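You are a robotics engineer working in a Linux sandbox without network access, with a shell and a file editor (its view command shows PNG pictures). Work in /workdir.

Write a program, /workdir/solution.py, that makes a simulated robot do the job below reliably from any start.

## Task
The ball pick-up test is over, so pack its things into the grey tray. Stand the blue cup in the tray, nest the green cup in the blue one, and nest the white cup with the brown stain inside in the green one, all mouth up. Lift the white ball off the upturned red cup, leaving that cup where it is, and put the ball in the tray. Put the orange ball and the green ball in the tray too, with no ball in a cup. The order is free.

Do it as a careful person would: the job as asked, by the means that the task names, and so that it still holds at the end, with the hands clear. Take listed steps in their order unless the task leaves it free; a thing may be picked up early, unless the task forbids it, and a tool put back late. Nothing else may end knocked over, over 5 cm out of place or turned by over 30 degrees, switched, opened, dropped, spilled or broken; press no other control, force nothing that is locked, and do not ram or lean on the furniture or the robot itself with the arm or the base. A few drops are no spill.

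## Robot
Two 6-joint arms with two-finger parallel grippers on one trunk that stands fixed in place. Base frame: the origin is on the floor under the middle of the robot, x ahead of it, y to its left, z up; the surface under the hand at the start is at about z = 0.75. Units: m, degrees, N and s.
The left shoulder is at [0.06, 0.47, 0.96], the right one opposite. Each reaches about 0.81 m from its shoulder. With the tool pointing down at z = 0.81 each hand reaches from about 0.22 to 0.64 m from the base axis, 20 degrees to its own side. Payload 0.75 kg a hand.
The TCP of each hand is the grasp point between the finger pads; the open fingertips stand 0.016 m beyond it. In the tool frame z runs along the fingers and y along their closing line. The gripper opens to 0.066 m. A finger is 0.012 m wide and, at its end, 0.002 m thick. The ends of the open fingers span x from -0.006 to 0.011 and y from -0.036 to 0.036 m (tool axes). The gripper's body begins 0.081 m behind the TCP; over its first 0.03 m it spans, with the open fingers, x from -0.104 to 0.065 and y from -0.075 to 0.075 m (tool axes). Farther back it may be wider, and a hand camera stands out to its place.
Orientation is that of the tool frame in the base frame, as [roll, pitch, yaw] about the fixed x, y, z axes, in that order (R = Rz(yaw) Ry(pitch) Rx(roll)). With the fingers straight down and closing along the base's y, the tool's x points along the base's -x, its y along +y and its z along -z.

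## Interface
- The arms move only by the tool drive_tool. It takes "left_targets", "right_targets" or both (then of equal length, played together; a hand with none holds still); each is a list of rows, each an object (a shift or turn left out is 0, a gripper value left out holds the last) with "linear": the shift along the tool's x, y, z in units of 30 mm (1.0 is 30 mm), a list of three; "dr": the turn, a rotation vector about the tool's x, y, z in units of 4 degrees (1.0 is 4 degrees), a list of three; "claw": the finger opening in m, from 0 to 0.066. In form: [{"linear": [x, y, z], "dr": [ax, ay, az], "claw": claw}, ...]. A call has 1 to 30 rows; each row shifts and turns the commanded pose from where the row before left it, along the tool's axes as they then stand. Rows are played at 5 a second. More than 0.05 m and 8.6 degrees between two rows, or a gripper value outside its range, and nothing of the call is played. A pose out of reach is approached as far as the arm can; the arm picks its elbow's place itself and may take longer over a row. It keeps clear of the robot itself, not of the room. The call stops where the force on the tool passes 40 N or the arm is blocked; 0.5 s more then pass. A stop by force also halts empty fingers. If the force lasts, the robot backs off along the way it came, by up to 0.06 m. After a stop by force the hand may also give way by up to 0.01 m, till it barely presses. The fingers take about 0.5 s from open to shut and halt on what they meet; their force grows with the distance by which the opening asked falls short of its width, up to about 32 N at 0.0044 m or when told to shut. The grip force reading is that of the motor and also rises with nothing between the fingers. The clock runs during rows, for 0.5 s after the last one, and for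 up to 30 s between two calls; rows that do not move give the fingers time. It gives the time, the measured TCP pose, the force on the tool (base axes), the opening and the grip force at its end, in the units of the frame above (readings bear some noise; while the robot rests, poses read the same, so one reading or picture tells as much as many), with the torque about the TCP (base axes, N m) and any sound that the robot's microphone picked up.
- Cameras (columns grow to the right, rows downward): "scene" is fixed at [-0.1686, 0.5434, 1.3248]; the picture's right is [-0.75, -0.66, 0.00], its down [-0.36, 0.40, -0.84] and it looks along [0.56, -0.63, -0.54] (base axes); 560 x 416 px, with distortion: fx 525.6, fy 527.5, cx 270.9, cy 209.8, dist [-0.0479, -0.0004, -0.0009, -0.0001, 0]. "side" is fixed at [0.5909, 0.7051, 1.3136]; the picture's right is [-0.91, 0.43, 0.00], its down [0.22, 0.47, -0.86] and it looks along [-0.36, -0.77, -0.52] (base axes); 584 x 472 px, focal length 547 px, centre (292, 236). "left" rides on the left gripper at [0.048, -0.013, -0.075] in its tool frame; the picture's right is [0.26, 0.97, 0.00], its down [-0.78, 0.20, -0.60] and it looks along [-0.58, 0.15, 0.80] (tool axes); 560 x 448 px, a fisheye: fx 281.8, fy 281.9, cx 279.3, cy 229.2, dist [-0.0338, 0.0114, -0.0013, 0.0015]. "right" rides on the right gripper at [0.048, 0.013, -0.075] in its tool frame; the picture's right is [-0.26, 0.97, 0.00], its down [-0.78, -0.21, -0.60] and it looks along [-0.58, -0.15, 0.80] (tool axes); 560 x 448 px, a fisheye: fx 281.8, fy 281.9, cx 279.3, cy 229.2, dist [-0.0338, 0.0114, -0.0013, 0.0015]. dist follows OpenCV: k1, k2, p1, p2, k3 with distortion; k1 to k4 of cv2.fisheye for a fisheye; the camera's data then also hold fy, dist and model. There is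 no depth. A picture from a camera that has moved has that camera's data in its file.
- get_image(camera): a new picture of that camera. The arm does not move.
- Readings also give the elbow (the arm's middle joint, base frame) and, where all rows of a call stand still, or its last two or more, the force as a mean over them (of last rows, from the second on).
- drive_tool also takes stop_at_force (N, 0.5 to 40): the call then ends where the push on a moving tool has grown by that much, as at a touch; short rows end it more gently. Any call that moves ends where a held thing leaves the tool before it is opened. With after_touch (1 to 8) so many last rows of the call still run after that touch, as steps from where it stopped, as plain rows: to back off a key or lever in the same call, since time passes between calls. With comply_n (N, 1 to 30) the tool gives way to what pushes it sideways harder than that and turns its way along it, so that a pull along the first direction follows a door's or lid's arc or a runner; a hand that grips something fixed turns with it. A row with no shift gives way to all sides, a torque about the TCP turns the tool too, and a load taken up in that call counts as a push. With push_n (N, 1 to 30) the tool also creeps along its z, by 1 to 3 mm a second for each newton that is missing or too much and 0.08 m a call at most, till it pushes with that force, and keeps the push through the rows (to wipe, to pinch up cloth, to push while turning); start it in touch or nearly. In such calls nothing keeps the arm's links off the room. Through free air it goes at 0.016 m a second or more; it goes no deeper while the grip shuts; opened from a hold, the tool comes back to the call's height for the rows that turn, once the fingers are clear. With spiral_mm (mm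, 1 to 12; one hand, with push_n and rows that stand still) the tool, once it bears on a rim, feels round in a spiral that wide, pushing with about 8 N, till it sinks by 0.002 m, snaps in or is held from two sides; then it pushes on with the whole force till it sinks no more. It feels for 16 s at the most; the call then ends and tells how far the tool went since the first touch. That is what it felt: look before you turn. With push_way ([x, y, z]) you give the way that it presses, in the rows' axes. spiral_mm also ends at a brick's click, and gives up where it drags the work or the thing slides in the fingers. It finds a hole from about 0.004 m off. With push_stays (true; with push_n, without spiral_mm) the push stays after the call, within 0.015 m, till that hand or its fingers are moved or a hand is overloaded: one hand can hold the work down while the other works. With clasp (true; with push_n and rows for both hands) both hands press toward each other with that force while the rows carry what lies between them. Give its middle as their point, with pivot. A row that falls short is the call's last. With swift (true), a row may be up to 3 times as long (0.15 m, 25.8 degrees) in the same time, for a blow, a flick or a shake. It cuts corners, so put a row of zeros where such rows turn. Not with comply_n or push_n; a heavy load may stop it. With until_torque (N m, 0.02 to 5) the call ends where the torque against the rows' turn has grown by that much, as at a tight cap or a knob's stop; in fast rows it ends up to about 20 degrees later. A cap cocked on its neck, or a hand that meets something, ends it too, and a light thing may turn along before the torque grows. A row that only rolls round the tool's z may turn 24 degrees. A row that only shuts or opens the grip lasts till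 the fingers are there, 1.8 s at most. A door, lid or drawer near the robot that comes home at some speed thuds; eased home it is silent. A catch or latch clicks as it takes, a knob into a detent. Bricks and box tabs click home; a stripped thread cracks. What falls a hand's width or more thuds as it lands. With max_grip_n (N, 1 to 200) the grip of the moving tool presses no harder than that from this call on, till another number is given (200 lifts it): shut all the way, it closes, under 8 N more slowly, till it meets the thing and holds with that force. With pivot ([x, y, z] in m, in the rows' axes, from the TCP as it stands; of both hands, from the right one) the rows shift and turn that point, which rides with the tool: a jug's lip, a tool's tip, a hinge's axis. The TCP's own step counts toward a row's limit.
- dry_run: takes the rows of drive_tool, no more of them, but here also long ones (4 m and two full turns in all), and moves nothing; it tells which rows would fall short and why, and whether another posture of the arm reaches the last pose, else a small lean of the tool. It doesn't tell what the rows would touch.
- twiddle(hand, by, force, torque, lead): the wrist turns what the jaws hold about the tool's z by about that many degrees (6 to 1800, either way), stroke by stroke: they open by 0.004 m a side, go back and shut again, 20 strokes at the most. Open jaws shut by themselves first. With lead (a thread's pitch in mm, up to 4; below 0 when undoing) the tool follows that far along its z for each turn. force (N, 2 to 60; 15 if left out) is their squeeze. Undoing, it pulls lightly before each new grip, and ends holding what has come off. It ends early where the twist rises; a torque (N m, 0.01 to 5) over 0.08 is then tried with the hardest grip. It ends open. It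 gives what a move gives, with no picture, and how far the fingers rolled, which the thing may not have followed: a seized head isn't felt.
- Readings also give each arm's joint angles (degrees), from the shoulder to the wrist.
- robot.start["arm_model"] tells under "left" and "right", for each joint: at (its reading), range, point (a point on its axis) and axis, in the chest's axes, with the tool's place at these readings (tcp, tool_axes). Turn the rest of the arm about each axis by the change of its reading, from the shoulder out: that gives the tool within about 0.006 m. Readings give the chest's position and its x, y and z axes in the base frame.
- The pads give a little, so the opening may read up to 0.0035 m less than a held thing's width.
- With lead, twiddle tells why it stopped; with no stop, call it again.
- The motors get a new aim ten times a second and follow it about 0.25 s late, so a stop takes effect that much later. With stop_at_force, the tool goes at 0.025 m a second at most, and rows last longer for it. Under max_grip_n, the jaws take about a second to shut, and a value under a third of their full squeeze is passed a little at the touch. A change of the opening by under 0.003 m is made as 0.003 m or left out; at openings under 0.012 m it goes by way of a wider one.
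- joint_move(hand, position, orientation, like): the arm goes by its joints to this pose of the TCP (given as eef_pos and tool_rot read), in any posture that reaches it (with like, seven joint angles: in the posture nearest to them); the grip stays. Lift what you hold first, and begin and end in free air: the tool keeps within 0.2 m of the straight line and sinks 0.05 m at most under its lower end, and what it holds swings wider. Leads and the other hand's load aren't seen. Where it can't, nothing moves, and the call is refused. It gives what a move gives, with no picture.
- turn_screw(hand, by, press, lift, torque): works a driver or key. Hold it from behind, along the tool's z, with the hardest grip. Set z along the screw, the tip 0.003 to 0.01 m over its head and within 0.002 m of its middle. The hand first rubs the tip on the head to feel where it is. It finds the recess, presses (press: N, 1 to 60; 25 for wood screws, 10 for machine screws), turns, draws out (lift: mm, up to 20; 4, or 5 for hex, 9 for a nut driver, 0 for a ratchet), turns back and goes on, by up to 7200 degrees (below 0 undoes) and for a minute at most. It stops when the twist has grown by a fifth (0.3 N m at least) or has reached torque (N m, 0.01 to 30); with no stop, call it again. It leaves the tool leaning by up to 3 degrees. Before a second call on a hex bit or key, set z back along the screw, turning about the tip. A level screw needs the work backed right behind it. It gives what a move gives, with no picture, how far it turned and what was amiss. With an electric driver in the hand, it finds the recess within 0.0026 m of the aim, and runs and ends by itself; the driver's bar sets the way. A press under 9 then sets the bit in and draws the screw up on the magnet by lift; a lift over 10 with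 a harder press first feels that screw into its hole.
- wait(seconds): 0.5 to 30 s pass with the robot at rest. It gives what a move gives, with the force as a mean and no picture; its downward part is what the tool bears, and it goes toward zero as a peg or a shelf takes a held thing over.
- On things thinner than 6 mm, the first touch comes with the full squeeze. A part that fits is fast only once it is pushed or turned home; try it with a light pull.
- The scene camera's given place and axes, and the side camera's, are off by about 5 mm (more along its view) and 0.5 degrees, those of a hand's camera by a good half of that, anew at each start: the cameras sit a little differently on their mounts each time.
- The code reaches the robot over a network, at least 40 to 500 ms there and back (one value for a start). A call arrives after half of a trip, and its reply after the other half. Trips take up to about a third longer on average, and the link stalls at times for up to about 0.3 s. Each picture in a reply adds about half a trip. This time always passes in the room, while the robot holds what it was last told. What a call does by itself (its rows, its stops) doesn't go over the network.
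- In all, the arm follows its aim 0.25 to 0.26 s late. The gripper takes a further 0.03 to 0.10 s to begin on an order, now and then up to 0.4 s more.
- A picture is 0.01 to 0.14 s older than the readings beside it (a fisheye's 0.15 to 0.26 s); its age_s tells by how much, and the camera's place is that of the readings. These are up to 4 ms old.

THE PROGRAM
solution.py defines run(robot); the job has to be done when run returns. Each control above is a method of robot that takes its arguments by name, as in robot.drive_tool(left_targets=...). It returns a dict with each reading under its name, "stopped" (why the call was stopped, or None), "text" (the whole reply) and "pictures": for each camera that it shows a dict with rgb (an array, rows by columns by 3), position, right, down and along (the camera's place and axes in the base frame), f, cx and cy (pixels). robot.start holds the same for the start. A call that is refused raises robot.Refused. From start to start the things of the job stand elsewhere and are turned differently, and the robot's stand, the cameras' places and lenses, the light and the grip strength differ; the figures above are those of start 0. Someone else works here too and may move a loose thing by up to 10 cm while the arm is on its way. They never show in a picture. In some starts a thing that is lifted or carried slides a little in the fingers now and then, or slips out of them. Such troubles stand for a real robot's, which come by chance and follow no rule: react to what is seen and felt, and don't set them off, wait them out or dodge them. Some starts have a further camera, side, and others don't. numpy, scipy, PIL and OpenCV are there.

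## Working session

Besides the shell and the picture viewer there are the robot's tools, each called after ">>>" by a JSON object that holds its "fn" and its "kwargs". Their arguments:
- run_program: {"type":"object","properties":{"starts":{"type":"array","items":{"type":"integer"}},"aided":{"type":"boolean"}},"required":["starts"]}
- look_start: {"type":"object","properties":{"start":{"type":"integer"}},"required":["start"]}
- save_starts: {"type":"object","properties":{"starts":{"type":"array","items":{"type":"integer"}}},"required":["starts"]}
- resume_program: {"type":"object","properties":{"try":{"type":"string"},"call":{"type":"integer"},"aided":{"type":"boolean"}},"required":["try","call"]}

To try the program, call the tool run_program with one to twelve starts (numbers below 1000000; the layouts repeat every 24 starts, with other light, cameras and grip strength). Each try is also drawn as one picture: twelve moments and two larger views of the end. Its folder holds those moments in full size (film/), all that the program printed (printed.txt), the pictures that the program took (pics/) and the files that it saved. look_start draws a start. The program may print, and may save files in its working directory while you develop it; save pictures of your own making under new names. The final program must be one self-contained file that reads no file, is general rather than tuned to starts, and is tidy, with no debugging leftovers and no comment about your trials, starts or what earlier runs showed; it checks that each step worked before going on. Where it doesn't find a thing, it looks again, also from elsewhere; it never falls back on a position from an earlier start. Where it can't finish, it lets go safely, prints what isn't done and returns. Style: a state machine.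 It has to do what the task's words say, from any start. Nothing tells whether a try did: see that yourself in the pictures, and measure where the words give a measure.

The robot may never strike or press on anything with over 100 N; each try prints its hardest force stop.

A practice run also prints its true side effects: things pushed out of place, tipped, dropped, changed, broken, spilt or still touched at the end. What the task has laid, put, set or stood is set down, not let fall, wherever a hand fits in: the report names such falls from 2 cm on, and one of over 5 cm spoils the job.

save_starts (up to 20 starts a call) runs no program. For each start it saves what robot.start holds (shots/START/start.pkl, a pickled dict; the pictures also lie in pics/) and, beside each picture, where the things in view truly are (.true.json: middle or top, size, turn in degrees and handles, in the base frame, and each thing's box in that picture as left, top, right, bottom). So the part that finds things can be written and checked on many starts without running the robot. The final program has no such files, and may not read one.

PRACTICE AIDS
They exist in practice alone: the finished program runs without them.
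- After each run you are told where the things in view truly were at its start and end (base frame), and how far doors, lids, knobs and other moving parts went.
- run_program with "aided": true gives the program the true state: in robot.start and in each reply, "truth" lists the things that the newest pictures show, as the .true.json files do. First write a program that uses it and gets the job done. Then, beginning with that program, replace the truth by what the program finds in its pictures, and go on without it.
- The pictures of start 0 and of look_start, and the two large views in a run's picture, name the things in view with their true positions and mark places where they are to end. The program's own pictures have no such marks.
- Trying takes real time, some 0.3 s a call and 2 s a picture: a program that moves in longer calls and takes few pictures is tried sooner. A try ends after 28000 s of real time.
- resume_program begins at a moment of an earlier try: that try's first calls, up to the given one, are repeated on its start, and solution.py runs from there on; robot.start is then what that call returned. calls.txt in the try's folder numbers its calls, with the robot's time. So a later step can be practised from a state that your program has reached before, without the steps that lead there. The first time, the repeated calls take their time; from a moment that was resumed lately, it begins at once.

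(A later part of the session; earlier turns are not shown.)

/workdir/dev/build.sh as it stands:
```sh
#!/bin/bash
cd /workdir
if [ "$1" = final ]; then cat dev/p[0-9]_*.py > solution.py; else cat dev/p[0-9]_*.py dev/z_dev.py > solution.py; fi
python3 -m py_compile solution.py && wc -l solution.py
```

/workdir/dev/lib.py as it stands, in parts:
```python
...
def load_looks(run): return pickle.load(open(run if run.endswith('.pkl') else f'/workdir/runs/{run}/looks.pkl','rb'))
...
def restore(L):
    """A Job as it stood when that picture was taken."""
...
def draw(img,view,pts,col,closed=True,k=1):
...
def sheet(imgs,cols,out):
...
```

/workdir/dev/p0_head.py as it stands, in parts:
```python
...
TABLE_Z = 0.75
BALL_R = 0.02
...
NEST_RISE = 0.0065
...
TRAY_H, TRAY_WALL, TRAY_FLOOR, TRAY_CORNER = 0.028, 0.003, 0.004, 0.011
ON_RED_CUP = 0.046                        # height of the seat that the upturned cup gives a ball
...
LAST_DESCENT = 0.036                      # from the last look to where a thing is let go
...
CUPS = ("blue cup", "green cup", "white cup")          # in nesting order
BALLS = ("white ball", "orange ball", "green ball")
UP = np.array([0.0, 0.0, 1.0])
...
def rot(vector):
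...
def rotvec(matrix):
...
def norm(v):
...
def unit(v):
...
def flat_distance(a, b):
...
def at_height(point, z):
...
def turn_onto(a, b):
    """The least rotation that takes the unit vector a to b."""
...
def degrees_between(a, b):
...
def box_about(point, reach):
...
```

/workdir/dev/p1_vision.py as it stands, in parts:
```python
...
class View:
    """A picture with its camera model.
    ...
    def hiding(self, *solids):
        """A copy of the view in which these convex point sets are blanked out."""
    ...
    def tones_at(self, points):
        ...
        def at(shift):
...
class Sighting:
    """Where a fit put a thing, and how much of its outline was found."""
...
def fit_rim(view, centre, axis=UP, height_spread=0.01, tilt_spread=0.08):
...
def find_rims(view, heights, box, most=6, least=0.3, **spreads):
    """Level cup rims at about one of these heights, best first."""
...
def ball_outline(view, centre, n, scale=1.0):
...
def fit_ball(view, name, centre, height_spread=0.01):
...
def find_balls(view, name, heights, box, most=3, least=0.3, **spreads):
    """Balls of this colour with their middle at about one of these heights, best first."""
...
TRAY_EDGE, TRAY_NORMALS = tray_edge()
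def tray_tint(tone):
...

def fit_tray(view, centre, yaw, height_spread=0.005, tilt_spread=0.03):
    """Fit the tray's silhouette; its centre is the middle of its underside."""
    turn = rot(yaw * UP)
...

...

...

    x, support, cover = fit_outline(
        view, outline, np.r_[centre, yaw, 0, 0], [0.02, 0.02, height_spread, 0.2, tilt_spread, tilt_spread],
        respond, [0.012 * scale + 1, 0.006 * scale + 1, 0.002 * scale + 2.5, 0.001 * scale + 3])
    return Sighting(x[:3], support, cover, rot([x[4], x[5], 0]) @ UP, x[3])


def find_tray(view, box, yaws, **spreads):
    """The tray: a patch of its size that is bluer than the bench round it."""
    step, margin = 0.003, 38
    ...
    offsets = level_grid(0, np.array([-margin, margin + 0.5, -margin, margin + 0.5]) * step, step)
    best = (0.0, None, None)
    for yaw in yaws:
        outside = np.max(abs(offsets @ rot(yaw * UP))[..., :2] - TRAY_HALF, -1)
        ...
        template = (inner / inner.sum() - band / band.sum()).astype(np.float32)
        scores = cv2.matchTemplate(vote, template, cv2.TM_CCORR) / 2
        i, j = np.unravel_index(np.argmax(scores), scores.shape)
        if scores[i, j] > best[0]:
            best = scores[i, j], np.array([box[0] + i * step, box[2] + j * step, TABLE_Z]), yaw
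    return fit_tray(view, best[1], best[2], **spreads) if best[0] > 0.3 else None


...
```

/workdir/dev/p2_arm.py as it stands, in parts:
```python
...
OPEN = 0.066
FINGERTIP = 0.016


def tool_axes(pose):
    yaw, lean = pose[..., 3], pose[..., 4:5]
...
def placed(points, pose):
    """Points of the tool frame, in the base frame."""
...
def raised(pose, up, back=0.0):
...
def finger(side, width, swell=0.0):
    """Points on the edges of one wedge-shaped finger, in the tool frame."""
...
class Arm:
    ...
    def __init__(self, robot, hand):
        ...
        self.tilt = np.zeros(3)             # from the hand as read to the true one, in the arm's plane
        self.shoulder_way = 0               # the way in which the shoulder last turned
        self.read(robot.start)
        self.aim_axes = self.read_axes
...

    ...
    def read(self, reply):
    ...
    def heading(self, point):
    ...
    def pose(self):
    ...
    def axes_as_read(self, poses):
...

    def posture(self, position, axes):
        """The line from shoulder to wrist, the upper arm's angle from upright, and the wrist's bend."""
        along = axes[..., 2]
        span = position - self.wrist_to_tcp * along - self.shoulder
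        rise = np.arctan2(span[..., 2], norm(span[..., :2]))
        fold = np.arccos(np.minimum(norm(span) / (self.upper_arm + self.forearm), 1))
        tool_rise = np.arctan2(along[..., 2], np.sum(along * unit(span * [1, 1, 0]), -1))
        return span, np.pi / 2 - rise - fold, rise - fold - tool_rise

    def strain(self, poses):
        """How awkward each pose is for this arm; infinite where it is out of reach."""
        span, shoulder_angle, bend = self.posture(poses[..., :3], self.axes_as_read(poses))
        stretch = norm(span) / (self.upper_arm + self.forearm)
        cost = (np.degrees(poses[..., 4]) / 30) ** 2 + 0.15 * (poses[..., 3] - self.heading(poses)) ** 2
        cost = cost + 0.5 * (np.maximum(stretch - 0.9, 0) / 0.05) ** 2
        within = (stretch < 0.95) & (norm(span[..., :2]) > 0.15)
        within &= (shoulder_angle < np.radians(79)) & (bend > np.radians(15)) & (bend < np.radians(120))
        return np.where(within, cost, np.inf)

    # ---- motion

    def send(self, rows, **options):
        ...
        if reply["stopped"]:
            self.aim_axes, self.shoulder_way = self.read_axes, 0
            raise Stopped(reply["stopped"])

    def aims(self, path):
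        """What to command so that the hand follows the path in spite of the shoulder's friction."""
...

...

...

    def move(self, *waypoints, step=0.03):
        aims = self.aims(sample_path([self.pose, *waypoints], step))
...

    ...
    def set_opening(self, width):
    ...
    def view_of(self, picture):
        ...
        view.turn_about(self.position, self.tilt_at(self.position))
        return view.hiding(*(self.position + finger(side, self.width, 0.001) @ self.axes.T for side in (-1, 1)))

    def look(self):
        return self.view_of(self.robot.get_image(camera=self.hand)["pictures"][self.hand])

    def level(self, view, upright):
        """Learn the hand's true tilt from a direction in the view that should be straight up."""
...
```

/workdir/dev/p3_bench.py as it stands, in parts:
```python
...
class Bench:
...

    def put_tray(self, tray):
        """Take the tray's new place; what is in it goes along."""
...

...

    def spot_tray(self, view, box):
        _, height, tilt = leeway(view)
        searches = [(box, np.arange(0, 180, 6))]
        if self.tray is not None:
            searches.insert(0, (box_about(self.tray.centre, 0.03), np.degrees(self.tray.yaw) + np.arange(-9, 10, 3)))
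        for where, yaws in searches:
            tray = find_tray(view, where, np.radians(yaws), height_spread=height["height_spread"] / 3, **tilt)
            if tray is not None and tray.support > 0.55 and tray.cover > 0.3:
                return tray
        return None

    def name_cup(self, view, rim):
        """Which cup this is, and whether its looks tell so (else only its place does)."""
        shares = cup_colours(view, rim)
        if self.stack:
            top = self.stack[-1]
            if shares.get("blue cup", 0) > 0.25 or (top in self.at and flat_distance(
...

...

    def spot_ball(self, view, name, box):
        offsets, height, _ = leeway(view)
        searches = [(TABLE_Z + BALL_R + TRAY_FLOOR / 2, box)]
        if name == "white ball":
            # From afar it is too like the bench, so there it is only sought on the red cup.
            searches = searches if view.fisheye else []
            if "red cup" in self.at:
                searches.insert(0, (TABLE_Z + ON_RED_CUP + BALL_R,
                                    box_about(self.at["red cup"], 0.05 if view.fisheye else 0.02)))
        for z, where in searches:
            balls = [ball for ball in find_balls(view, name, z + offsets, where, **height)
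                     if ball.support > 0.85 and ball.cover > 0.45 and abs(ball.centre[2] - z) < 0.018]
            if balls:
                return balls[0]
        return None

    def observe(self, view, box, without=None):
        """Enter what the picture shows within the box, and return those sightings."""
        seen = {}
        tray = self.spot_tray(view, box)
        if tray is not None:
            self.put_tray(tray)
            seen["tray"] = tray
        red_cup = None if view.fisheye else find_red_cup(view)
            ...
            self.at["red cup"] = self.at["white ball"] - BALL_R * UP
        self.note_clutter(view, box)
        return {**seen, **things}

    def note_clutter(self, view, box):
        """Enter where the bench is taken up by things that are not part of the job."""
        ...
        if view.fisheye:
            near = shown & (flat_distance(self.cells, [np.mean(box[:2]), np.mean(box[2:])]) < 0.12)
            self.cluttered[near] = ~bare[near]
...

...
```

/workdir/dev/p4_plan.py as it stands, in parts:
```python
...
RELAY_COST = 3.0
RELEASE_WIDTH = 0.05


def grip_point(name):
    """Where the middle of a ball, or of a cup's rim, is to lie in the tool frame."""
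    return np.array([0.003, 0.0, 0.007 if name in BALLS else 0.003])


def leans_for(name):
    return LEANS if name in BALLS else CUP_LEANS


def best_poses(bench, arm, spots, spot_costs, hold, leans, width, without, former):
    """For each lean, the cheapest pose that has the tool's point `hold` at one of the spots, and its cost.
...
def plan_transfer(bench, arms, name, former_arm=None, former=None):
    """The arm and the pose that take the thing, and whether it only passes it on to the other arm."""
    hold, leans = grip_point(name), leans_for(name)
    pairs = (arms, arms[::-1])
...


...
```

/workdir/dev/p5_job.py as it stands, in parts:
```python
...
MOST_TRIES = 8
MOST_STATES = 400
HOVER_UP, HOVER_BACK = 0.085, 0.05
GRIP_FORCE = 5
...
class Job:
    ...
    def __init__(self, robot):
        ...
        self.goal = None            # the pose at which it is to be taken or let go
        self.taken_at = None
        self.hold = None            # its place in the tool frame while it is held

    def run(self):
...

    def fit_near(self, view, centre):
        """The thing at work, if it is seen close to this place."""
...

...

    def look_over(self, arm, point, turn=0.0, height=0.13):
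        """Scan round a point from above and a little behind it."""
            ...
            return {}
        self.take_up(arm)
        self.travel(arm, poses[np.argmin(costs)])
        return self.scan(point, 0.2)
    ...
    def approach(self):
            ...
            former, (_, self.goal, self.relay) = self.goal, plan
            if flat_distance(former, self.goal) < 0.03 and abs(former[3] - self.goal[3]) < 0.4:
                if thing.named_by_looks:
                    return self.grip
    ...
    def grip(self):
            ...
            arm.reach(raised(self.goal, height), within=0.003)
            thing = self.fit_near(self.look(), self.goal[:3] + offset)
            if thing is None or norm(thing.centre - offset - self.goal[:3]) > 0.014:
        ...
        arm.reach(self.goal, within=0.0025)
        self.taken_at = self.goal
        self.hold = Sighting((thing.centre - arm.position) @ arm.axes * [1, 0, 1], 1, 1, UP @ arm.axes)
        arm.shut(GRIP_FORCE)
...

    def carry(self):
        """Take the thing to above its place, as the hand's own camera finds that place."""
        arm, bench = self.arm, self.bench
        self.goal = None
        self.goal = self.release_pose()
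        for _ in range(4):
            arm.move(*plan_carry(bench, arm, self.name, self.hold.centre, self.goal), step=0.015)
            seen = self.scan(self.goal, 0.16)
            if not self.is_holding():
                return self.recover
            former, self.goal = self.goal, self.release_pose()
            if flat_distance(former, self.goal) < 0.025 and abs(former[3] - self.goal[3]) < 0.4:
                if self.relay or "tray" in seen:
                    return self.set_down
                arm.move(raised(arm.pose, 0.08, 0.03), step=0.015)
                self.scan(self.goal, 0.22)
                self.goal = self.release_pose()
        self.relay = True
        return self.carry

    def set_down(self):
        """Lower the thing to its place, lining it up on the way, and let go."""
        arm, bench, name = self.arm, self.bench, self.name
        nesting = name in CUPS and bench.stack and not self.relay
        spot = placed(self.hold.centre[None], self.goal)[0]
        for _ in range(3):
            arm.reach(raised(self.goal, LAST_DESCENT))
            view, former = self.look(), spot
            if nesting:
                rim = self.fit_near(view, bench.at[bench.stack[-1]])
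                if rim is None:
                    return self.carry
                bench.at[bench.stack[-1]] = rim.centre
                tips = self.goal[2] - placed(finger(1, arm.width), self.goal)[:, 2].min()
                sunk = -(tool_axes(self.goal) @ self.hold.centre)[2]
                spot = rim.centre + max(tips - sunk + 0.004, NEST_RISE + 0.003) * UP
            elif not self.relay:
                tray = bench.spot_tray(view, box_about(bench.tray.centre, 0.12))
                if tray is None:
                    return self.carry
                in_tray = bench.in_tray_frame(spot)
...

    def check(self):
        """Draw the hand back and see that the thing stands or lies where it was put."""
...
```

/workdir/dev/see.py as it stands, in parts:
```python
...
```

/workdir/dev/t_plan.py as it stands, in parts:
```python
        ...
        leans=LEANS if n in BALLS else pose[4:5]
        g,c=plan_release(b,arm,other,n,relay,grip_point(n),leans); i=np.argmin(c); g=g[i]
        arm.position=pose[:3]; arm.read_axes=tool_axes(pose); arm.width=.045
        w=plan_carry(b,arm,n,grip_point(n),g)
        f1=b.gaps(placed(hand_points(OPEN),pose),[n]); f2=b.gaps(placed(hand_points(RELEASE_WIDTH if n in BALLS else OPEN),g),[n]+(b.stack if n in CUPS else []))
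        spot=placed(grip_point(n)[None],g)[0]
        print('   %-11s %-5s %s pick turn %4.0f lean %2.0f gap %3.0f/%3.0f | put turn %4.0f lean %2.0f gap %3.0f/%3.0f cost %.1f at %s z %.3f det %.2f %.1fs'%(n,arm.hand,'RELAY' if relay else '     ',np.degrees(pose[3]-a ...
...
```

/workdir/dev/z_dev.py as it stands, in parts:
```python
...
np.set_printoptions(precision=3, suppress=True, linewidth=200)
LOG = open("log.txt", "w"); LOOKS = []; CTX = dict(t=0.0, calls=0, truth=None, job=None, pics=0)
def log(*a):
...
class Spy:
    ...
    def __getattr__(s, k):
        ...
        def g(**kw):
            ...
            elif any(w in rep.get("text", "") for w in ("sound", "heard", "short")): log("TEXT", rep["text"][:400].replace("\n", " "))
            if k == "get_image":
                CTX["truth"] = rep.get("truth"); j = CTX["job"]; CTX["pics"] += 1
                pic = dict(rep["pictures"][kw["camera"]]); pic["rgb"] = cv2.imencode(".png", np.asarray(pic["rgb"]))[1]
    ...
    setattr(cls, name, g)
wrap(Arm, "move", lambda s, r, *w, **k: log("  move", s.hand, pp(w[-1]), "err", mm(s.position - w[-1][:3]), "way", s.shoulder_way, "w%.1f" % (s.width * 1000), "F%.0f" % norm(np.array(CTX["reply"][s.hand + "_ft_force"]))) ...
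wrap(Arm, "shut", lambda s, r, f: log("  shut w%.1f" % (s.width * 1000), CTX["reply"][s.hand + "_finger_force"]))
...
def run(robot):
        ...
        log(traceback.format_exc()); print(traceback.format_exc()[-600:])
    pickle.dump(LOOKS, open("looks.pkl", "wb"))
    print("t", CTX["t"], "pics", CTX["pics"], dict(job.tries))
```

```bash
cd /workdir && python3 - <<'E'
def sub(path,*pairs):
    s=open(path).read()
    for a,b in zip(pairs[::2],pairs[1::2]):
        assert s.count(a)==1,(path,s.count(a),a)
        s=s.replace(a,b)
    open(path,'w').write(s)
def between(path,a,b,new):
    s=open(path).read(); i=s.index(a); j=s.index(b,i); open(path,'w').write(s[:i]+new+s[j:])
open('dev/ed.py','w').write('''def sub(path,*pairs):
    s=open(path).read()
    for a,b in zip(pairs[::2],pairs[1::2]):
        assert s.count(a)==1,(path,s.count(a),a)
        s=s.replace(a,b)
    open(path,'w').write(s)
def between(path,a,b,new):
    s=open(path).read(); i=s.index(a); j=s.index(b,i) if b else len(s); open(path,'w').write(s[:i]+new+s[j:])
''')
between('dev/p2_arm.py','    def posture(','    # ---- motion','''    def posture(self, position, axes):
        """The line from shoulder to wrist, and the angles of the base, shoulder, elbow and wrist."""
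        along = axes[..., 2]
        span = position - self.wrist_to_tcp * along - self.shoulder
        rise = np.arctan2(span[..., 2], norm(span[..., :2]))
        fold = np.arccos(np.minimum(norm(span) / (self.upper_arm + self.forearm), 1))
        tool_rise = np.arctan2(along[..., 2], np.sum(along * unit(span * [1, 1, 0]), -1))
        return span, np.stack([np.arctan2(span[..., 1], span[..., 0]), np.pi / 2 - rise - fold,
                               2 * fold, rise - fold - tool_rise], -1)

    def strain(self, poses):
        """How awkward each pose is for this arm; infinite where it is out of reach."""
        span, angles = self.posture(poses[..., :3], self.axes_as_read(poses))
        _, shoulder, _, wrist = np.degrees(angles).T
        stretch = norm(span) / (self.upper_arm + self.forearm)
        cost = (np.degrees(poses[..., 4]) / 30) ** 2 + 0.15 * (poses[..., 3] - self.heading(poses)) ** 2
        cost = cost + 0.5 * (np.maximum(stretch - 0.9, 0) / 0.05) ** 2
        within = (stretch < 0.95) & (norm(span[..., :2]) > 0.15) & (shoulder < 79) & (wrist > 15) & (wrist < 120)
        return np.where(within, cost, np.inf)

''')
between('dev/p2_arm.py','    def aims(','    def move(','''    def led(self, position, axes):
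        """The command that pulls each joint, against its friction, to this pose."""
        span, angles = self.posture(position, axes)
        outward = unit(span * [1, 1, 0])
        reach = (norm(span[:2]) + flat_distance(position, self.shoulder)) / 2
        leads = self.ways * JOINT_FRICTION
        if self.ways[1] < 0:
            leads[1] -= SHOULDER_FRICTION_PER_M * (reach - 0.27)
        elbow = self.shoulder + self.upper_arm * (np.sin(angles[1]) * outward + np.cos(angles[1]) * UP)
        pivots, hinge = (self.shoulder, self.shoulder, elbow, self.shoulder + span), np.cross(UP, outward)
        for joint in (3, 2, 1, 0):
            turn = rot(np.radians(leads[joint]) * (hinge if joint else UP))
            position, axes = pivots[joint] + turn @ (position - pivots[joint]), turn @ axes
        return position, axes

    def aims(self, path):
        """The commands along a path. Where a joint turns back, its friction is taken up first."""
        axes = self.axes_as_read(path)
        astray = rotvec(self.read_axes @ axes[0].T)
        axes = rot(np.linspace(1, 0, len(path))[:, None] * astray) @ axes
        angles = self.posture(path[:, :3], axes)[1]
        aims, farthest = [self.led(path[0, :3], axes[0])], angles[0]
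        for i in range(1, len(path)):
            change = angles[i] - farthest
            onward = change * self.ways > 0
            back = ~onward & (abs(change) > np.radians(0.12))
            farthest = np.where(onward | back, angles[i], farthest)
            if back.any():
                self.ways = np.where(back, np.sign(change), self.ways)
                aims.append(self.led(path[i - 1, :3], axes[i - 1]))
            aims.append(self.led(path[i, :3], axes[i]))
        return aims

''')
sub('dev/p2_arm.py',
"        self.shoulder_way = 0               # the way in which the shoulder last turned\n","        self.ways = np.zeros(4)             # the way in which each joint last turned\n",
"self.aim_axes, self.shoulder_way = self.read_axes, 0","self.aim_axes, self.ways = self.read_axes, np.zeros(4)",
"FINGERTIP = 0.016\n","""FINGERTIP = 0.016
JOINT_FRICTION = np.array([0.15, 0.62, 0.35, 0.0])      # degrees by which base, shoulder, elbow and wrist trail
SHOULDER_FRICTION_PER_M = 4.6                           # more when it lifts, for each m of reach
""",
"""        return view.hiding(*(self.position + finger(side, self.width, 0.001) @ self.axes.T for side in (-1, 1)))
""","""        return view

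    def fingers(self):
        return [self.position + finger(side, self.width) @ self.axes.T for side in (-1, 1)]
""")
between('dev/p3_bench.py','    def spot_tray(','    def name_cup(','''    def spot_tray(self, view, box):
        _, height, tilt = leeway(view)
        spreads = {"height_spread": height["height_spread"] / 3, **tilt}
        searches = [(box, np.arange(0, 180, 6))]
        if self.tray is not None:
            tray = fit_tray(view, at_height(self.tray.centre, TABLE_Z), self.tray.yaw, **spreads)
            if tray.support > 0.85 and tray.cover > 0.2:
                return tray
            searches.insert(0, (box_about(self.tray.centre, 0.03), np.degrees(self.tray.yaw) + np.arange(-9, 10, 3)))
        for where, yaws in searches:
            tray = find_tray(view, where, np.radians(yaws), **spreads)
            if tray is not None and tray.support > (0.75 if view.fisheye else 0.55) and tray.cover > 0.25:
                return tray
        return None

''')
between('dev/p3_bench.py','    def spot_ball(','    def observe(','''    def spot_ball(self, view, name, box):
        offsets, height, _ = leeway(view)
        searches = [(TABLE_Z + BALL_R + TRAY_FLOOR / 2, box)]
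        if name == "white ball":
            # From afar it is too like the bench, so there it is only sought on the red cup.
            if not view.fisheye or (name in self.at and self.at[name][2] > TABLE_Z + ON_RED_CUP):
                searches = []
            if "red cup" in self.at and not self.in_tray(name):
                searches.insert(0, (TABLE_Z + ON_RED_CUP + BALL_R,
                                    box_about(self.at["red cup"], 0.05 if view.fisheye else 0.02)))
        for z, where in searches:
            for ball in find_balls(view, name, z + offsets, where, **height):
                light = np.nan_to_num(view.tones_at(ball_outline(view, ball.centre, 20, 0.6))[:, 0], nan=-9)
                is_shadow = name == "white ball" and np.percentile(light, 85) < -0.28
                if ball.support > 0.85 and ball.cover > 0.45 and abs(ball.centre[2] - z) < 0.018 and not is_shadow:
                    return ball
        return None

''')
sub('dev/p3_bench.py',
"        tray = self.spot_tray(view, box)\n        if tray is not None:\n            self.put_tray(tray)\n",
"        middle = np.array([np.mean(box[:2]), np.mean(box[2:]), TABLE_Z])\n        in_view = self.tray is None or self.outside_tray(middle) < (box[1] - box[0]) / 2\n        tray = self.spot_tray(view, box) if in_view else None\n        if tray is not None:\n            self.put_tray(tray)\n",
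"self.note_clutter(view, box)\n","self.note_clutter(view, middle)\n",
"def note_clutter(self, view, box):","def note_clutter(self, view, middle):",
"flat_distance(self.cells, [np.mean(box[:2]), np.mean(box[2:])])","flat_distance(self.cells, middle)")
sub('dev/p1_vision.py',
"        scores = cv2.matchTemplate(vote, template, cv2.TM_CCORR) / 2\n",
"        scores = cv2.matchTemplate(vote, template, cv2.TM_CCORR) / 2\n",
"if best[0] > 0.3 else None","if best[0] > 0.15 else None")
sub('dev/p4_plan.py',"0.007 if name in BALLS else 0.003])","0.003])",
'''def grip_point(name):
    """Where the middle of a ball, or of a cup's rim, is to lie in the tool frame."""
    return np.array([0.003, 0.0, 0.003])


''','',"RELEASE_WIDTH = 0.05\n","RELEASE_WIDTH = 0.05\nGRIP_POINT = np.array([0.003, 0.0, 0.003])      # where a ball's middle or that of a cup's rim is held, in the tool frame\n",
"hold, leans = grip_point(name), leans_for(name)","hold, leans = GRIP_POINT, LEANS if name in BALLS else CUP_LEANS",
'''def leans_for(name):
    return LEANS if name in BALLS else CUP_LEANS


''','')
between('dev/p5_job.py','    def fit_near(','    def look_over(','''    def fit_near(self, view, centre, axis=UP):
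        """The thing at work, if it is seen close to this place."""
        heights, box = centre[2] + np.array([-0.006, 0, 0.006]), box_about(centre, 0.016)
        if self.name in BALLS:
            fits = [fit_ball(view, self.name, centre)] + find_balls(view, self.name, heights, box, most=1, least=0.15)
        else:
            fits = [fit_rim(view, centre, axis)]
            fits += [rim for z in heights for rim in find_rims(view, [z], box, most=1, least=0.15)]
        best = max(fits, key=lambda fit: fit.support + fit.cover - 15 * norm(fit.centre - centre))
        return best if best.support > 0.55 and best.cover > 0.15 else None

    def look(self):
        """A view from the hand, less its fingers. What it holds is measured anew, and also left out."""
        arm = self.arm
        view = arm.look()
        if self.hold is None:
            return view.hiding(*arm.fingers())
        load = self.fit_near(view, arm.position + arm.axes @ self.hold.centre, arm.axes @ self.hold.axis)
        if load is not None:
            self.hold.centre = (load.centre - arm.position) @ arm.axes
            if self.name in CUPS and degrees_between(load.axis @ arm.axes, self.hold.axis) > 6:
                self.hold.axis = load.axis @ arm.axes
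        return view.hiding(*arm.fingers(), thing_points(self.name, arm.position + arm.axes @ self.hold.centre,
                                                        arm.axes @ self.hold.axis, swell=0.001))

    def scan(self, centre, reach=0.14):
        """Bring the map round this place up to date with the hand's camera."""
        view, box = self.look(), box_about(centre, reach)
        without = None if self.hold is None else self.name
        seen = self.bench.observe(view, box, without)
        uprights = [thing.axis for name, thing in seen.items()
                    if name not in BALLS and thing.cover > 0.8 and degrees_between(thing.axis, UP) < 9]
        if uprights and degrees_between(unit(np.median(uprights, 0)), UP) > 1.8:
            self.arm.level(view, unit(np.median(uprights, 0)))
            seen = self.bench.observe(view, box, without)
        return seen

''')
between('dev/p5_job.py','    def carry(','    def check(','''    def carry(self):
        """Take the thing to above its place, as the hand's own camera finds that place."""
        arm, bench = self.arm, self.bench
        self.carries += 1
        if self.carries > MOST_CARRIES:
            self.relay = True
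        self.goal = self.release_pose()
        arm.move(*plan_carry(bench, arm, self.name, self.hold.centre, self.goal), step=CARRY_STEP)
        seen = self.scan(self.goal, 0.16)
        if not self.relay and "tray" not in seen:
            arm.move(raised(arm.pose, 0.08, 0.03), step=CARRY_STEP)
            seen = self.scan(self.goal, 0.22)
        if not self.is_holding():
            return self.recover
        former, self.goal = self.goal, self.release_pose()
        if not self.relay and ("tray" not in seen or flat_distance(former, self.goal) > 0.06):
            return self.carry
        if flat_distance(arm.position, self.goal) > 0.008 or abs(former[3] - self.goal[3]) > 0.15:
            arm.move(*plan_carry(bench, arm, self.name, self.hold.centre, self.goal), step=CARRY_STEP)
        return self.set_down

    def set_down(self):
        """Lower the thing to its place, lining it up on the way, and let go."""
        arm, bench, name = self.arm, self.bench, self.name
        nesting = name in CUPS and bench.stack and not self.relay
        spot = placed(self.hold.centre[None], self.goal)[0]
        for _ in range(3):
            arm.reach(raised(self.goal, LAST_DESCENT), within=0.0025)
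            view, former = self.look(), spot
            if nesting:
                rim = self.fit_near(view, bench.at[bench.stack[-1]])
                if rim is None:
                    return self.carry
                bench.at[bench.stack[-1]] = rim.centre
                tips = self.goal[2] - placed(finger(1, arm.width), self.goal)[:, 2].min()
                sunk = -(tool_axes(self.goal) @ self.hold.centre)[2]
                spot = rim.centre + max(tips - sunk + 0.004, NEST_RISE + 0.003) * UP
            elif not self.relay:
                tray = bench.spot_tray(view, box_about(bench.tray.centre, 0.12))
                if tray is None and self.carries == 1:
                    return self.carry
                in_tray = bench.in_tray_frame(spot)
                bench.put_tray(tray or bench.tray)
                spot = at_height(bench.on_tray_floor(in_tray[:2], 0), spot[2])
            if flat_distance(spot, former) > 0.015:
                return self.carry
            self.goal = np.r_[spot - tool_axes(self.goal) @ self.hold.centre, self.goal[3:]]
            if flat_distance(self.goal, arm.position) < 0.004:
                break
        arm.reach(raised(self.goal, LAST_DESCENT), within=0.0025)
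        arm.reach(raised(self.goal, 0 if nesting else 0.0015), within=0.003, step=0.006)
        if not self.is_holding():
            return self.recover
        arm.set_opening(OPEN if name in CUPS else RELEASE_WIDTH)
        self.hold = None
        bench.at[name] = spot
        return self.check

''')
sub('dev/p5_job.py',
"grip_point(name)","GRIP_POINT",
"MOST_STATES = 400\n","MOST_CARRIES = 5\nMOST_STATES = 300\nCARRY_STEP = 0.015\n",
"        self.taken_at = None\n","        self.taken_at = None\n        self.carries = 0\n",
"        self.taken_at = self.goal\n","        self.taken_at, self.carries = self.goal, 0\n",
"""            if flat_distance(former, self.goal) < 0.03 and abs(former[3] - self.goal[3]) < 0.4:
""","""            if flat_distance(former, self.goal) < 0.03 and abs(former[3] - self.goal[3]) < 0.6:
""",
"self.fit_near(self.look(), self.goal[:3] + offset)","self.fit_near(arm.look(), self.goal[:3] + offset)",
"        self.take_up(arm)\n        self.travel(arm, poses","        self.take_up(arm)\n        self.travel(arm, poses")
sub('dev/z_dev.py','"way", s.shoulder_way','"ways", "".join("-0+"[int(x) + 1] for x in s.ways)',
'''            if k == "get_image":
''','''            if k == "drive_tool": DRIVES.append((kw, {a: b for a, b in rep.items() if a not in ("pictures", "truth")}))
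            if k == "get_image":
                if CTX["pics"] > MAX_PICS: raise RuntimeError("too many pictures")
''',"LOOKS = [];","LOOKS = []; DRIVES = []; MAX_PICS = 100;",
'''    pickle.dump(LOOKS, open("looks.pkl", "wb"))
''','''    pickle.dump(LOOKS, open("looks.pkl", "wb"))
    pickle.dump(({a: b for a, b in robot.start.items() if a != "pictures"}, DRIVES), open("drives.pkl", "wb"))
''','print("t", CTX["t"],','print("t", CTX["t"], "real %.0f cpu %.0f" % (time.time() - T0, time.process_time()),',"LOG = open(","T0 = time.time(); LOG = open(")
sub('dev/t_plan.py',"grip_point(n),leans","GRIP_POINT,leans","n,grip_point(n),g)","n,GRIP_POINT,g)","grip_point(n)[None]","GRIP_POINT[None]")
E
cat > /tmp/w.py <<'E'
exec(open('/workdir/dev/lib.py').read())
Ls=load_looks('006_start0')
for i,L in enumerate(Ls[:60]):
    if L['camera'] not in('left','right') or L['hold'] is None: continue
    j,pic=restore(L); t0=time.time()
    if i in(14,15,16): j.hold=Sighting(np.array([.002,-.001,.003]),1,1,np.array([0,0,-1.]))
    a=j.arm; f=j.fit_near(a.look(),a.position+a.axes@j.hold.centre,a.axes@j.hold.axis)
    v=j.look(); tr=j.bench.spot_tray(v,box_about(j.bench.tray.centre,.12))
    print(i,L['state'],L['name'],(f.centre-a.position)@a.axes*1000,'%.2f %.2f tilt %.1f'%(f.support,f.cover,degrees_between(f.axis,UP)),None if tr is None else (tr.centre*1000,round(float(tr.support),2),round(float(tr.cover),2)),'%.1f'%(time.time()-t0))
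E
python3 /tmp/w.py | cut -c1-160; dev/build.sh
```

```text
5 carry blue cup [ 2.38 -0.29  2.76] 0.82 0.82 tilt 0.6 (array([334.24, -30.63, 750.18]), 1.0, 0.45) 0.3
6 carry blue cup [ 2.23 -0.53  2.69] 0.78 0.78 tilt 1.6 (array([334.29, -30.48, 749.56]), 1.0, 0.47) 0.2
7 set_down blue cup [ 2.57 -0.56  2.84] 0.86 0.86 tilt 1.6 (array([334.12, -30.6 , 749.82]), 1.0, 0.42) 0.2
12 carry green cup [ 1.55 -1.41  3.15] 0.83 0.83 tilt 0.8 (array([335.95, -29.96, 748.93]), 0.98, 0.57) 0.2
13 set_down green cup [ 1.98 -1.92  2.86] 0.86 0.86 tilt 0.6 (array([335.81, -30.1 , 748.33]), 1.0, 0.6) 0.2
14 set_down green cup [ 1.87 -1.61  2.77] 0.85 0.85 tilt 0.5 (array([335.72, -29.89, 748.88]), 1.0, 0.61) 0.2
15 set_down green cup [ 1.92 -1.61  2.83] 0.86 0.86 tilt 0.3 (array([336.27, -29.88, 748.35]), 1.0, 0.6) 0.2
20 carry white cup [ 1.82 -1.18  1.46] 0.82 0.82 tilt 0.8 (array([335.32, -31.41, 749.85]), 0.96, 0.54) 0.2
21 set_down white cup [ 2.3  -1.62  0.49] 0.81 0.81 tilt 1.3 (array([335.24, -31.47, 749.25]), 0.96, 0.56) 0.2
29 carry white ball [ 1.99 -1.25 12.87] 0.58 0.58 tilt 0.0 (array([335.  , -31.28, 749.79]), 1.0, 0.44) 0.1
30 carry white ball [ 0.37  0.06 14.69] 0.63 0.63 tilt 0.0 (array([337.31, -30.6 , 749.48]), 0.86, 0.38) 0.1
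31 carry white ball [-0.44  0.44 14.58] 0.65 0.65 tilt 0.0 (array([334.76, -25.6 , 750.13]), 1.0, 0.7) 0.1
32 carry white ball [ 0.07  0.44 14.88] 0.62 0.62 tilt 0.0 (array([334.79, -26.88, 748.94]), 0.95, 0.5) 0.1
33 set_down white ball [ 0.16  0.37 14.77] 0.73 0.73 tilt 0.0 None 0.2
34 carry white ball [ 2.16 -1.05 12.73] 0.63 0.63 tilt 0.0 (array([332.78, -28.79, 750.72]), 1.0, 0.49) 0.1
35 set_down white ball [ 0.56 -0.1  14.82] 0.72 0.72 tilt 0.0 None 0.2
36 carry white ball [-0.34  1.35 19.04] 0.65 0.65 tilt 0.0 (array([337.17, -28.32, 749.32]), 0.86, 0.39) 0.1
37 carry white ball [-0.31  0.75 15.41] 0.62 0.62 tilt 0.0 (array([335.41, -26.36, 749.05]), 1.0, 0.7) 0.1
38 carry white ball [ 0.29  0.43 15.08] 0.60 0.60 tilt 0.0 (array([335.55, -27.22, 748.96]), 0.93, 0.49) 0.1
39 set_down white ball [ 0.02  0.53 15.59] 0.73 0.73 tilt 0.0 None 0.2
40 carry white ball [ 1.81 -0.6  13.78] 0.70 0.70 tilt 0.0 (array([334.34, -28.64, 749.47]), 0.96, 0.54) 0.1
41 set_down white ball [ 0.21  0.23 15.53] 0.77 0.77 tilt 0.0 None 0.3
42 carry white ball [ 1.14 -0.71 14.57] 0.65 0.65 tilt 0.0 (array([333.29, -29.37, 750.27]), 1.0, 0.47) 0.2
43 set_down white ball [ 0.84 -0.47 13.88] 0.68 0.68 tilt 0.0 None 0.2
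44 carry white ball [-0.04  0.87 16.58] 0.65 0.65 tilt 0.0 (array([337.75, -29.6 , 749.12]), 0.86, 0.38) 0.1
45 carry white ball [ 1.11  0.09 13.62] 0.63 0.63 tilt 0.0 (array([335.77, -23.38, 748.59]), 1.0, 0.7) 0.1
46 carry white ball [ 0.16  0.36 15.17] 0.62 0.62 tilt 0.0 (array([334.03, -27.54, 749.08]), 0.93, 0.51) 0.1
47 set_down white ball [ 0.19  0.65 15.23] 0.72 0.72 tilt 0.0 None 0.2
48 carry white ball [ 2.05 -1.18 12.47] 0.68 0.68 tilt 0.0 (array([332.73, -28.65, 750.49]), 1.0, 0.49) 0.1
49 set_down white ball [ 0.67 -0.1  13.55] 0.70 0.70 tilt 0.0 None 0.2
50 carry white ball [ 0.25  0.77 14.88] 0.67 0.67 tilt 0.0 (array([336.8 , -29.74, 749.74]), 0.86, 0.38) 0.1
51 carry white ball [ 0.76  0.61 14.44] 0.58 0.58 tilt 0.0 (array([333.98, -23.41, 748.25]), 1.0, 0.71) 0.1
52 carry white ball [-0.37  0.35 15.48] 0.68 0.68 tilt 0.0 (array([334.49, -27.75, 748.87]), 0.95, 0.51) 0.1
53 set_down white ball [-0.22  0.64 15.65] 0.73 0.73 tilt 0.0 None 0.2
54 carry white ball [ 0.89  0.15 13.93] 0.60 0.60 tilt 0.0 None 0.2
55 carry white ball [ 0.66 -0.31 13.86] 0.58 0.58 tilt 0.0 (array([336.68, -26.64, 749.59]), 1.0, 0.65) 0.1
56 carry white ball [ 0.78  0.05 14.25] 0.62 0.62 tilt 0.0 (array([335.33, -27.56, 749.38]), 0.92, 0.41) 0.1
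57 carry white ball [ 0.7   0.68 14.17] 0.68 0.68 tilt 0.0 (array([336.39, -25.47, 748.87]), 1.0, 0.66) 0.1
58 carry white ball [ 0.76  0.44 14.75] 0.57 0.57 tilt 0.0 (array([335.09, -28.74, 749.62]), 0.93, 0.49) 0.1
59 set_down white ball [ 0.25  0.45 14.94] 0.67 0.67 tilt 0.0 None 0.2
1508 solution.py
```

```bash
cd /workdir && cat > /tmp/w.py <<'E'
exec(open('/workdir/dev/lib.py').read())
Ls=load_looks('006_start0'); imgs=[]
for i in (33,35,30):
    j,pic=restore(Ls[i]); v=j.look(); t=j.bench.tray
    f=fit_tray(v,at_height(t.centre,.75),t.yaw,height_spread=.0033,tilt_spread=.08); print(f.centre,f.support,f.cover)
    img=pic['rgb'].copy(); img[~np.isfinite(v.tone[...,0])]//=3
    for z in (.001,TRAY_H): draw(img,v,f.centre+(TRAY_EDGE+z*UP)@(turn_onto(UP,f.axis)@rot(f.yaw*UP)).T,(255,0,0) if z>.01 else (0,255,0))
    imgs.append(img)
for i in (33,35,30):
    j,pic=restore(Ls[i]); v=j.look(); t=np.nan_to_num(tray_tint(v.tone)); imgs.append(np.dstack([np.clip(128+t*800,0,255).astype(np.uint8)]*3))
sheet(imgs,3,'/workdir/view/see.png')
E
python3 /tmp/w.py | cut -c1-160
```

```text
[ 0.36 -0.02  0.75] 0.3333333333333333 0.1875
[ 0.34 -0.03  0.75] 0.8181818181818182 0.3375
[ 0.34 -0.03  0.75] 0.8571428571428571 0.375
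```

View /workdir/view/see.png

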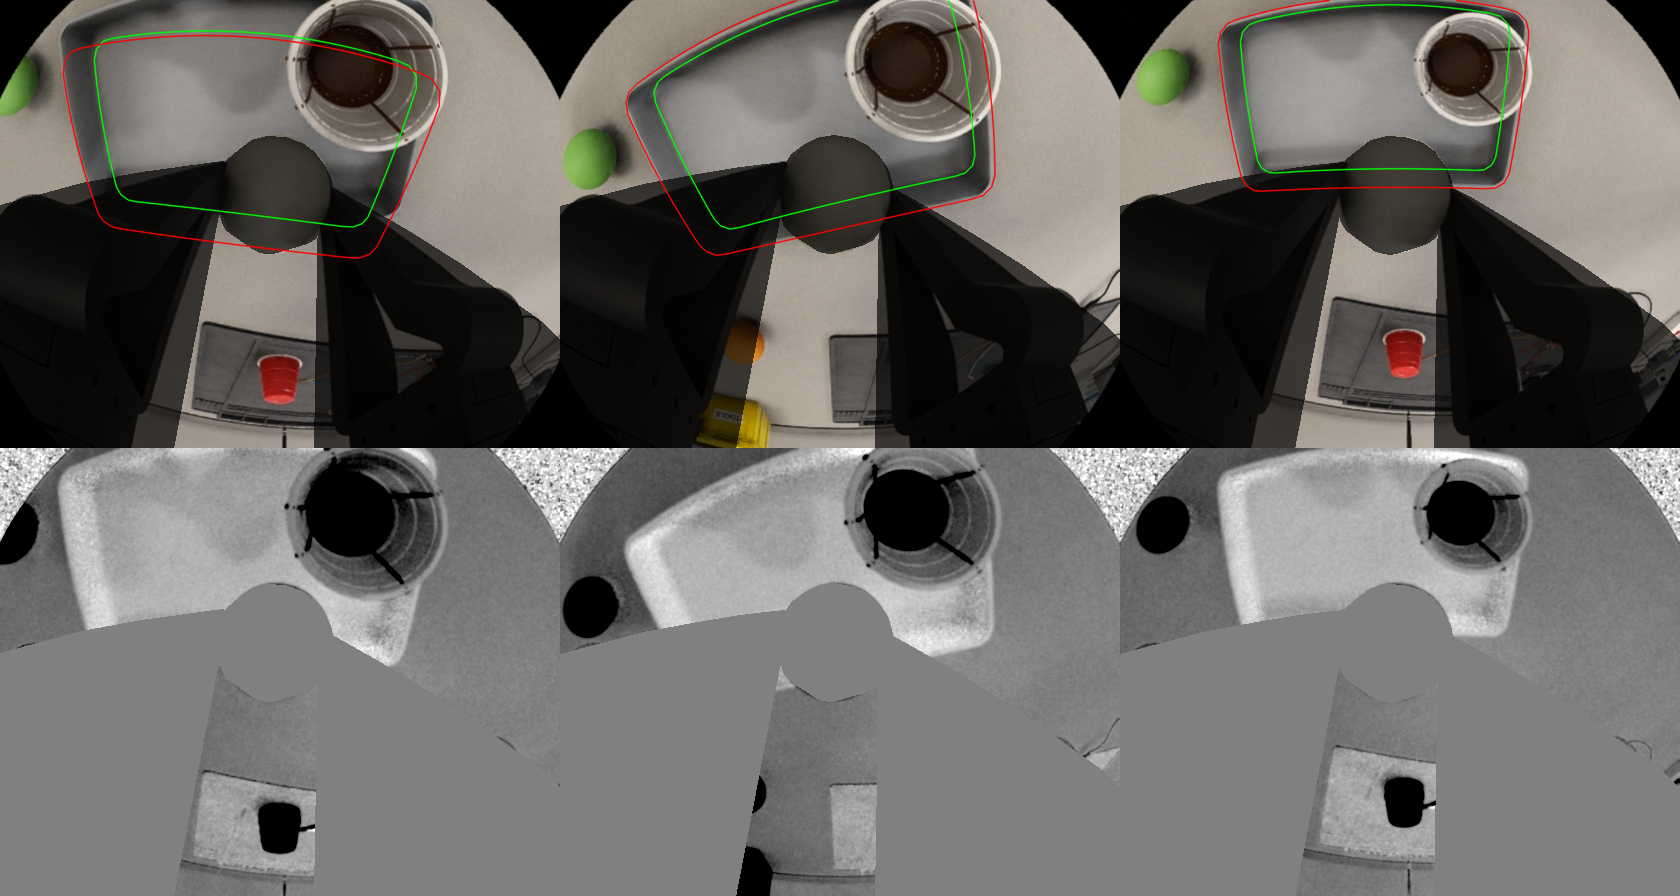

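```bash
cd /workdir && python3 - <<'E'
exec(open('dev/ed.py').read())
sub('dev/p1_vision.py',
'''def fit_tray(view, centre, yaw, height_spread=0.005, tilt_spread=0.03):
    """Fit the tray's silhouette; its centre is the middle of its underside."""''','''def fit_tray(view, centre, yaw, stray, height_spread, tilt_spread):
    """Fit the tray's silhouette, up to `stray` from the guess; its centre is the middle of its underside."""''',
"[0.02, 0.02, height_spread, 0.2, tilt_spread, tilt_spread],\n        respond, [0.012 * scale + 1, 0.006 * scale + 1, 0.002 * scale + 2.5, 0.001 * scale + 3])",
"[stray, stray, height_spread, 10 * stray, tilt_spread, tilt_spread],\n        respond, [stray * scale + 1, stray / 2 * scale + 1, 0.002 * scale + 2.5, 0.001 * scale + 3])",
'''def find_tray(view, box, yaws, **spreads):
    """The tray: a patch of its size that is bluer than the bench round it."""''','''def find_tray(view, box, yaws):
    """The place and yaw of the patch of the tray's size that is most bluer than the bench round it."""''',
"    best = (0.0, None, None)\n    for yaw in yaws:","    best = (-np.inf, None, None)\n    for yaw in yaws:",
"    return fit_tray(view, best[1], best[2], **spreads) if best[0] > 0.15 else None","    return best[1:]")
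between('dev/p3_bench.py','    def put_tray(','    def name_cup(','''    def contents_at(self, centre, yaw):
        """Where the things in the tray are if it stands there."""
        return {name: at_height(centre + rot(yaw * UP) @ self.in_tray_frame(place), place[2])
                for name, place in self.at.items() if self.in_tray(name)}

    def put_tray(self, tray):
        self.at.update(self.contents_at(tray.centre, tray.yaw))
        self.tray = tray

    # ---- finding things in a picture

    def spot_tray(self, view, box):
        """The tray: where it was, else near there, else anywhere in the box."""
        _, height, tilt = leeway(view)

        def fit(centre, yaw, stray):
            if self.tray is not None:
                yaw = self.tray.yaw + (yaw - self.tray.yaw + np.pi / 2) % np.pi - np.pi / 2
            contents = [thing_points(name, place, swell=0.002) for name, place in self.contents_at(centre, yaw).items()]
            return fit_tray(view.hiding(*contents), at_height(centre, TABLE_Z), yaw, stray,
                            height["height_spread"] / 3, min(tilt["tilt_spread"], 6 * stray))

        searches = [(box, np.radians(np.arange(0, 180, 6)))]
        if self.tray is not None:
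            tray = fit(self.tray.centre, self.tray.yaw, 0.005)
            if tray.support > 0.88 and tray.cover > 0.15:
                return tray
            searches.insert(0, (box_about(self.tray.centre, 0.03), self.tray.yaw + np.radians(np.arange(-9, 10, 3))))
        for where, yaws in searches:
            tray = fit(*find_tray(view, where, yaws), 0.012)
            if tray.support > (0.75 if view.fisheye else 0.55) and tray.cover > 0.25:
                return tray
        return None

''')
between('dev/p5_job.py','    def look(','    def scan(','''    def look(self):
        """A view from the hand, less its fingers. What it holds is measured anew, and also left out."""
        arm = self.arm
        whole = arm.look()
        view = whole.hiding(*arm.fingers())
        if self.hold is None:
            return view
        load = self.fit_near(view if self.name in BALLS else whole,
                             arm.position + arm.axes @ self.hold.centre, arm.axes @ self.hold.axis)
        if load is not None:
            self.hold.centre = (load.centre - arm.position) @ arm.axes
            if self.name in CUPS and degrees_between(load.axis @ arm.axes, self.hold.axis) > 6:
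                self.hold.axis = load.axis @ arm.axes
        return view.hiding(thing_points(self.name, arm.position + arm.axes @ self.hold.centre,
                                        arm.axes @ self.hold.axis, swell=0.001))

''')
E
cat > /tmp/w.py <<'E'
exec(open('/workdir/dev/lib.py').read())
Ls=load_looks('006_start0')
for i,L in enumerate(Ls[:110]):
    if L['tray'] is None: continue
    j,pic=restore(L); t0=time.time()
    v=j.look() if L['camera'] in('left','right') else View(pic)
    tr=j.bench.spot_tray(v,box_about(j.bench.tray.centre,.12))
    if tr is None or norm(tr.centre[:2]-[.336,-.028])>.006 or tr.support<.9: print(i,L['camera'],L['state'],L['name'],None if tr is None else ((tr.centre-[.336,-.028,.75])*1000,round(float(tr.support),2),round(float(tr.cover),2)),'%.1f'%(time.time()-t0))
E
python3 /tmp/w.py | cut -c1-160; dev/build.sh
```

```text
1 scene survey None None 0.1
2 left approach blue cup (array([ -6.44,  -9.05, -13.95]), 0.95, 0.91) 0.0
3 left grip blue cup (array([ -9.71, -12.76,  -4.5 ]), 1.0, 0.95) 0.0
4 left grip blue cup (array([-11.12, -15.16,  -3.28]), 0.9, 0.8) 0.0
9 left approach green cup None 0.1
10 left grip green cup None 0.1
11 left grip green cup None 0.1
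17 left approach white cup (array([ -3.17, -10.99,  -7.67]), 0.97, 0.76) 0.0
18 left grip white cup (array([-3.56, -9.89, -3.89]), 1.0, 0.79) 0.0
19 left grip white cup (array([ -4.83, -11.15,  -3.41]), 1.0, 0.69) 0.0
23 left approach white ball (array([-0.65, -7.4 , -1.09]), 1.0, 0.5) 0.0
24 side survey white ball (array([ -3.88, -12.05,  -0.  ]), 0.91, 0.75) 0.0
25 scene survey white ball None 0.1
26 left approach white ball None 0.1
27 left grip white ball None 0.1
28 left grip white ball None 0.1
93 left set_down white ball None 0.2
94 left check white ball (array([ 0.22, -7.44, -7.67]), 0.97, 0.97) 0.0
95 right approach white ball (array([-10.15,   3.69, -11.22]), 0.92, 0.68) 0.1
96 side survey white ball (array([ -3.32, -12.74,  -0.  ]), 0.95, 0.72) 0.0
97 scene survey white ball None 0.1
99 left approach white ball (array([-1.36, -8.71, -0.16]), 0.88, 0.19) 0.0
100 left grip white ball None 0.1
101 left grip white ball None 0.1
1518 solution.py
```

```bash
cd /workdir && python3 dev/see.py 006_start0 0 1
```

```text
(no output)
```

View /workdir/view/see.png

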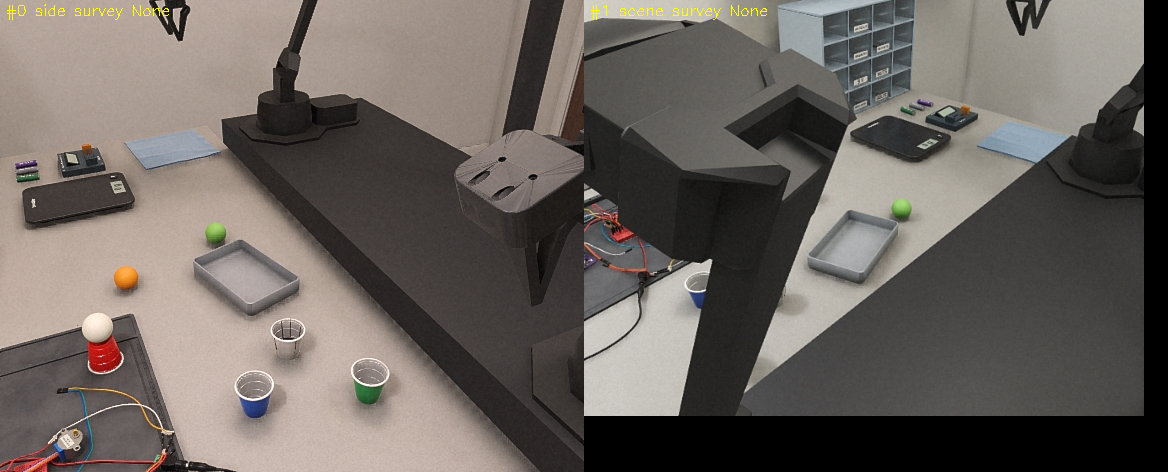

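```bash
cd /workdir && python3 - <<'E'
exec(open('dev/lib.py').read())
P=[];imgs=[]
for s in range(40):
    d=pickle.load(open(f'shots/{s}/start.pkl','rb')); P.append(np.r_[d['pictures']['scene']['position'],d['pictures']['side']['position']])
    if s in (1,8,18): imgs.append(d['pictures']['left']['rgb'])
print(np.min(P,0),np.max(P,0))
sheet(imgs,3,'view/see.png')
E
ls runs/006_start0/film | head -20
```

```text
[-0.26 -0.8   1.32 -0.39 -1.28  1.31] [0.93 1.04 1.66 0.92 1.26 2.19]
00_0s.png
01_75s.png
02_153s.png
03_309s.png
04_574s.png
05_793s.png
06_980s.png
07_1349s.png
08_1846s.png
09_2274s.png
10_2655s.png
11_2997s.png
```

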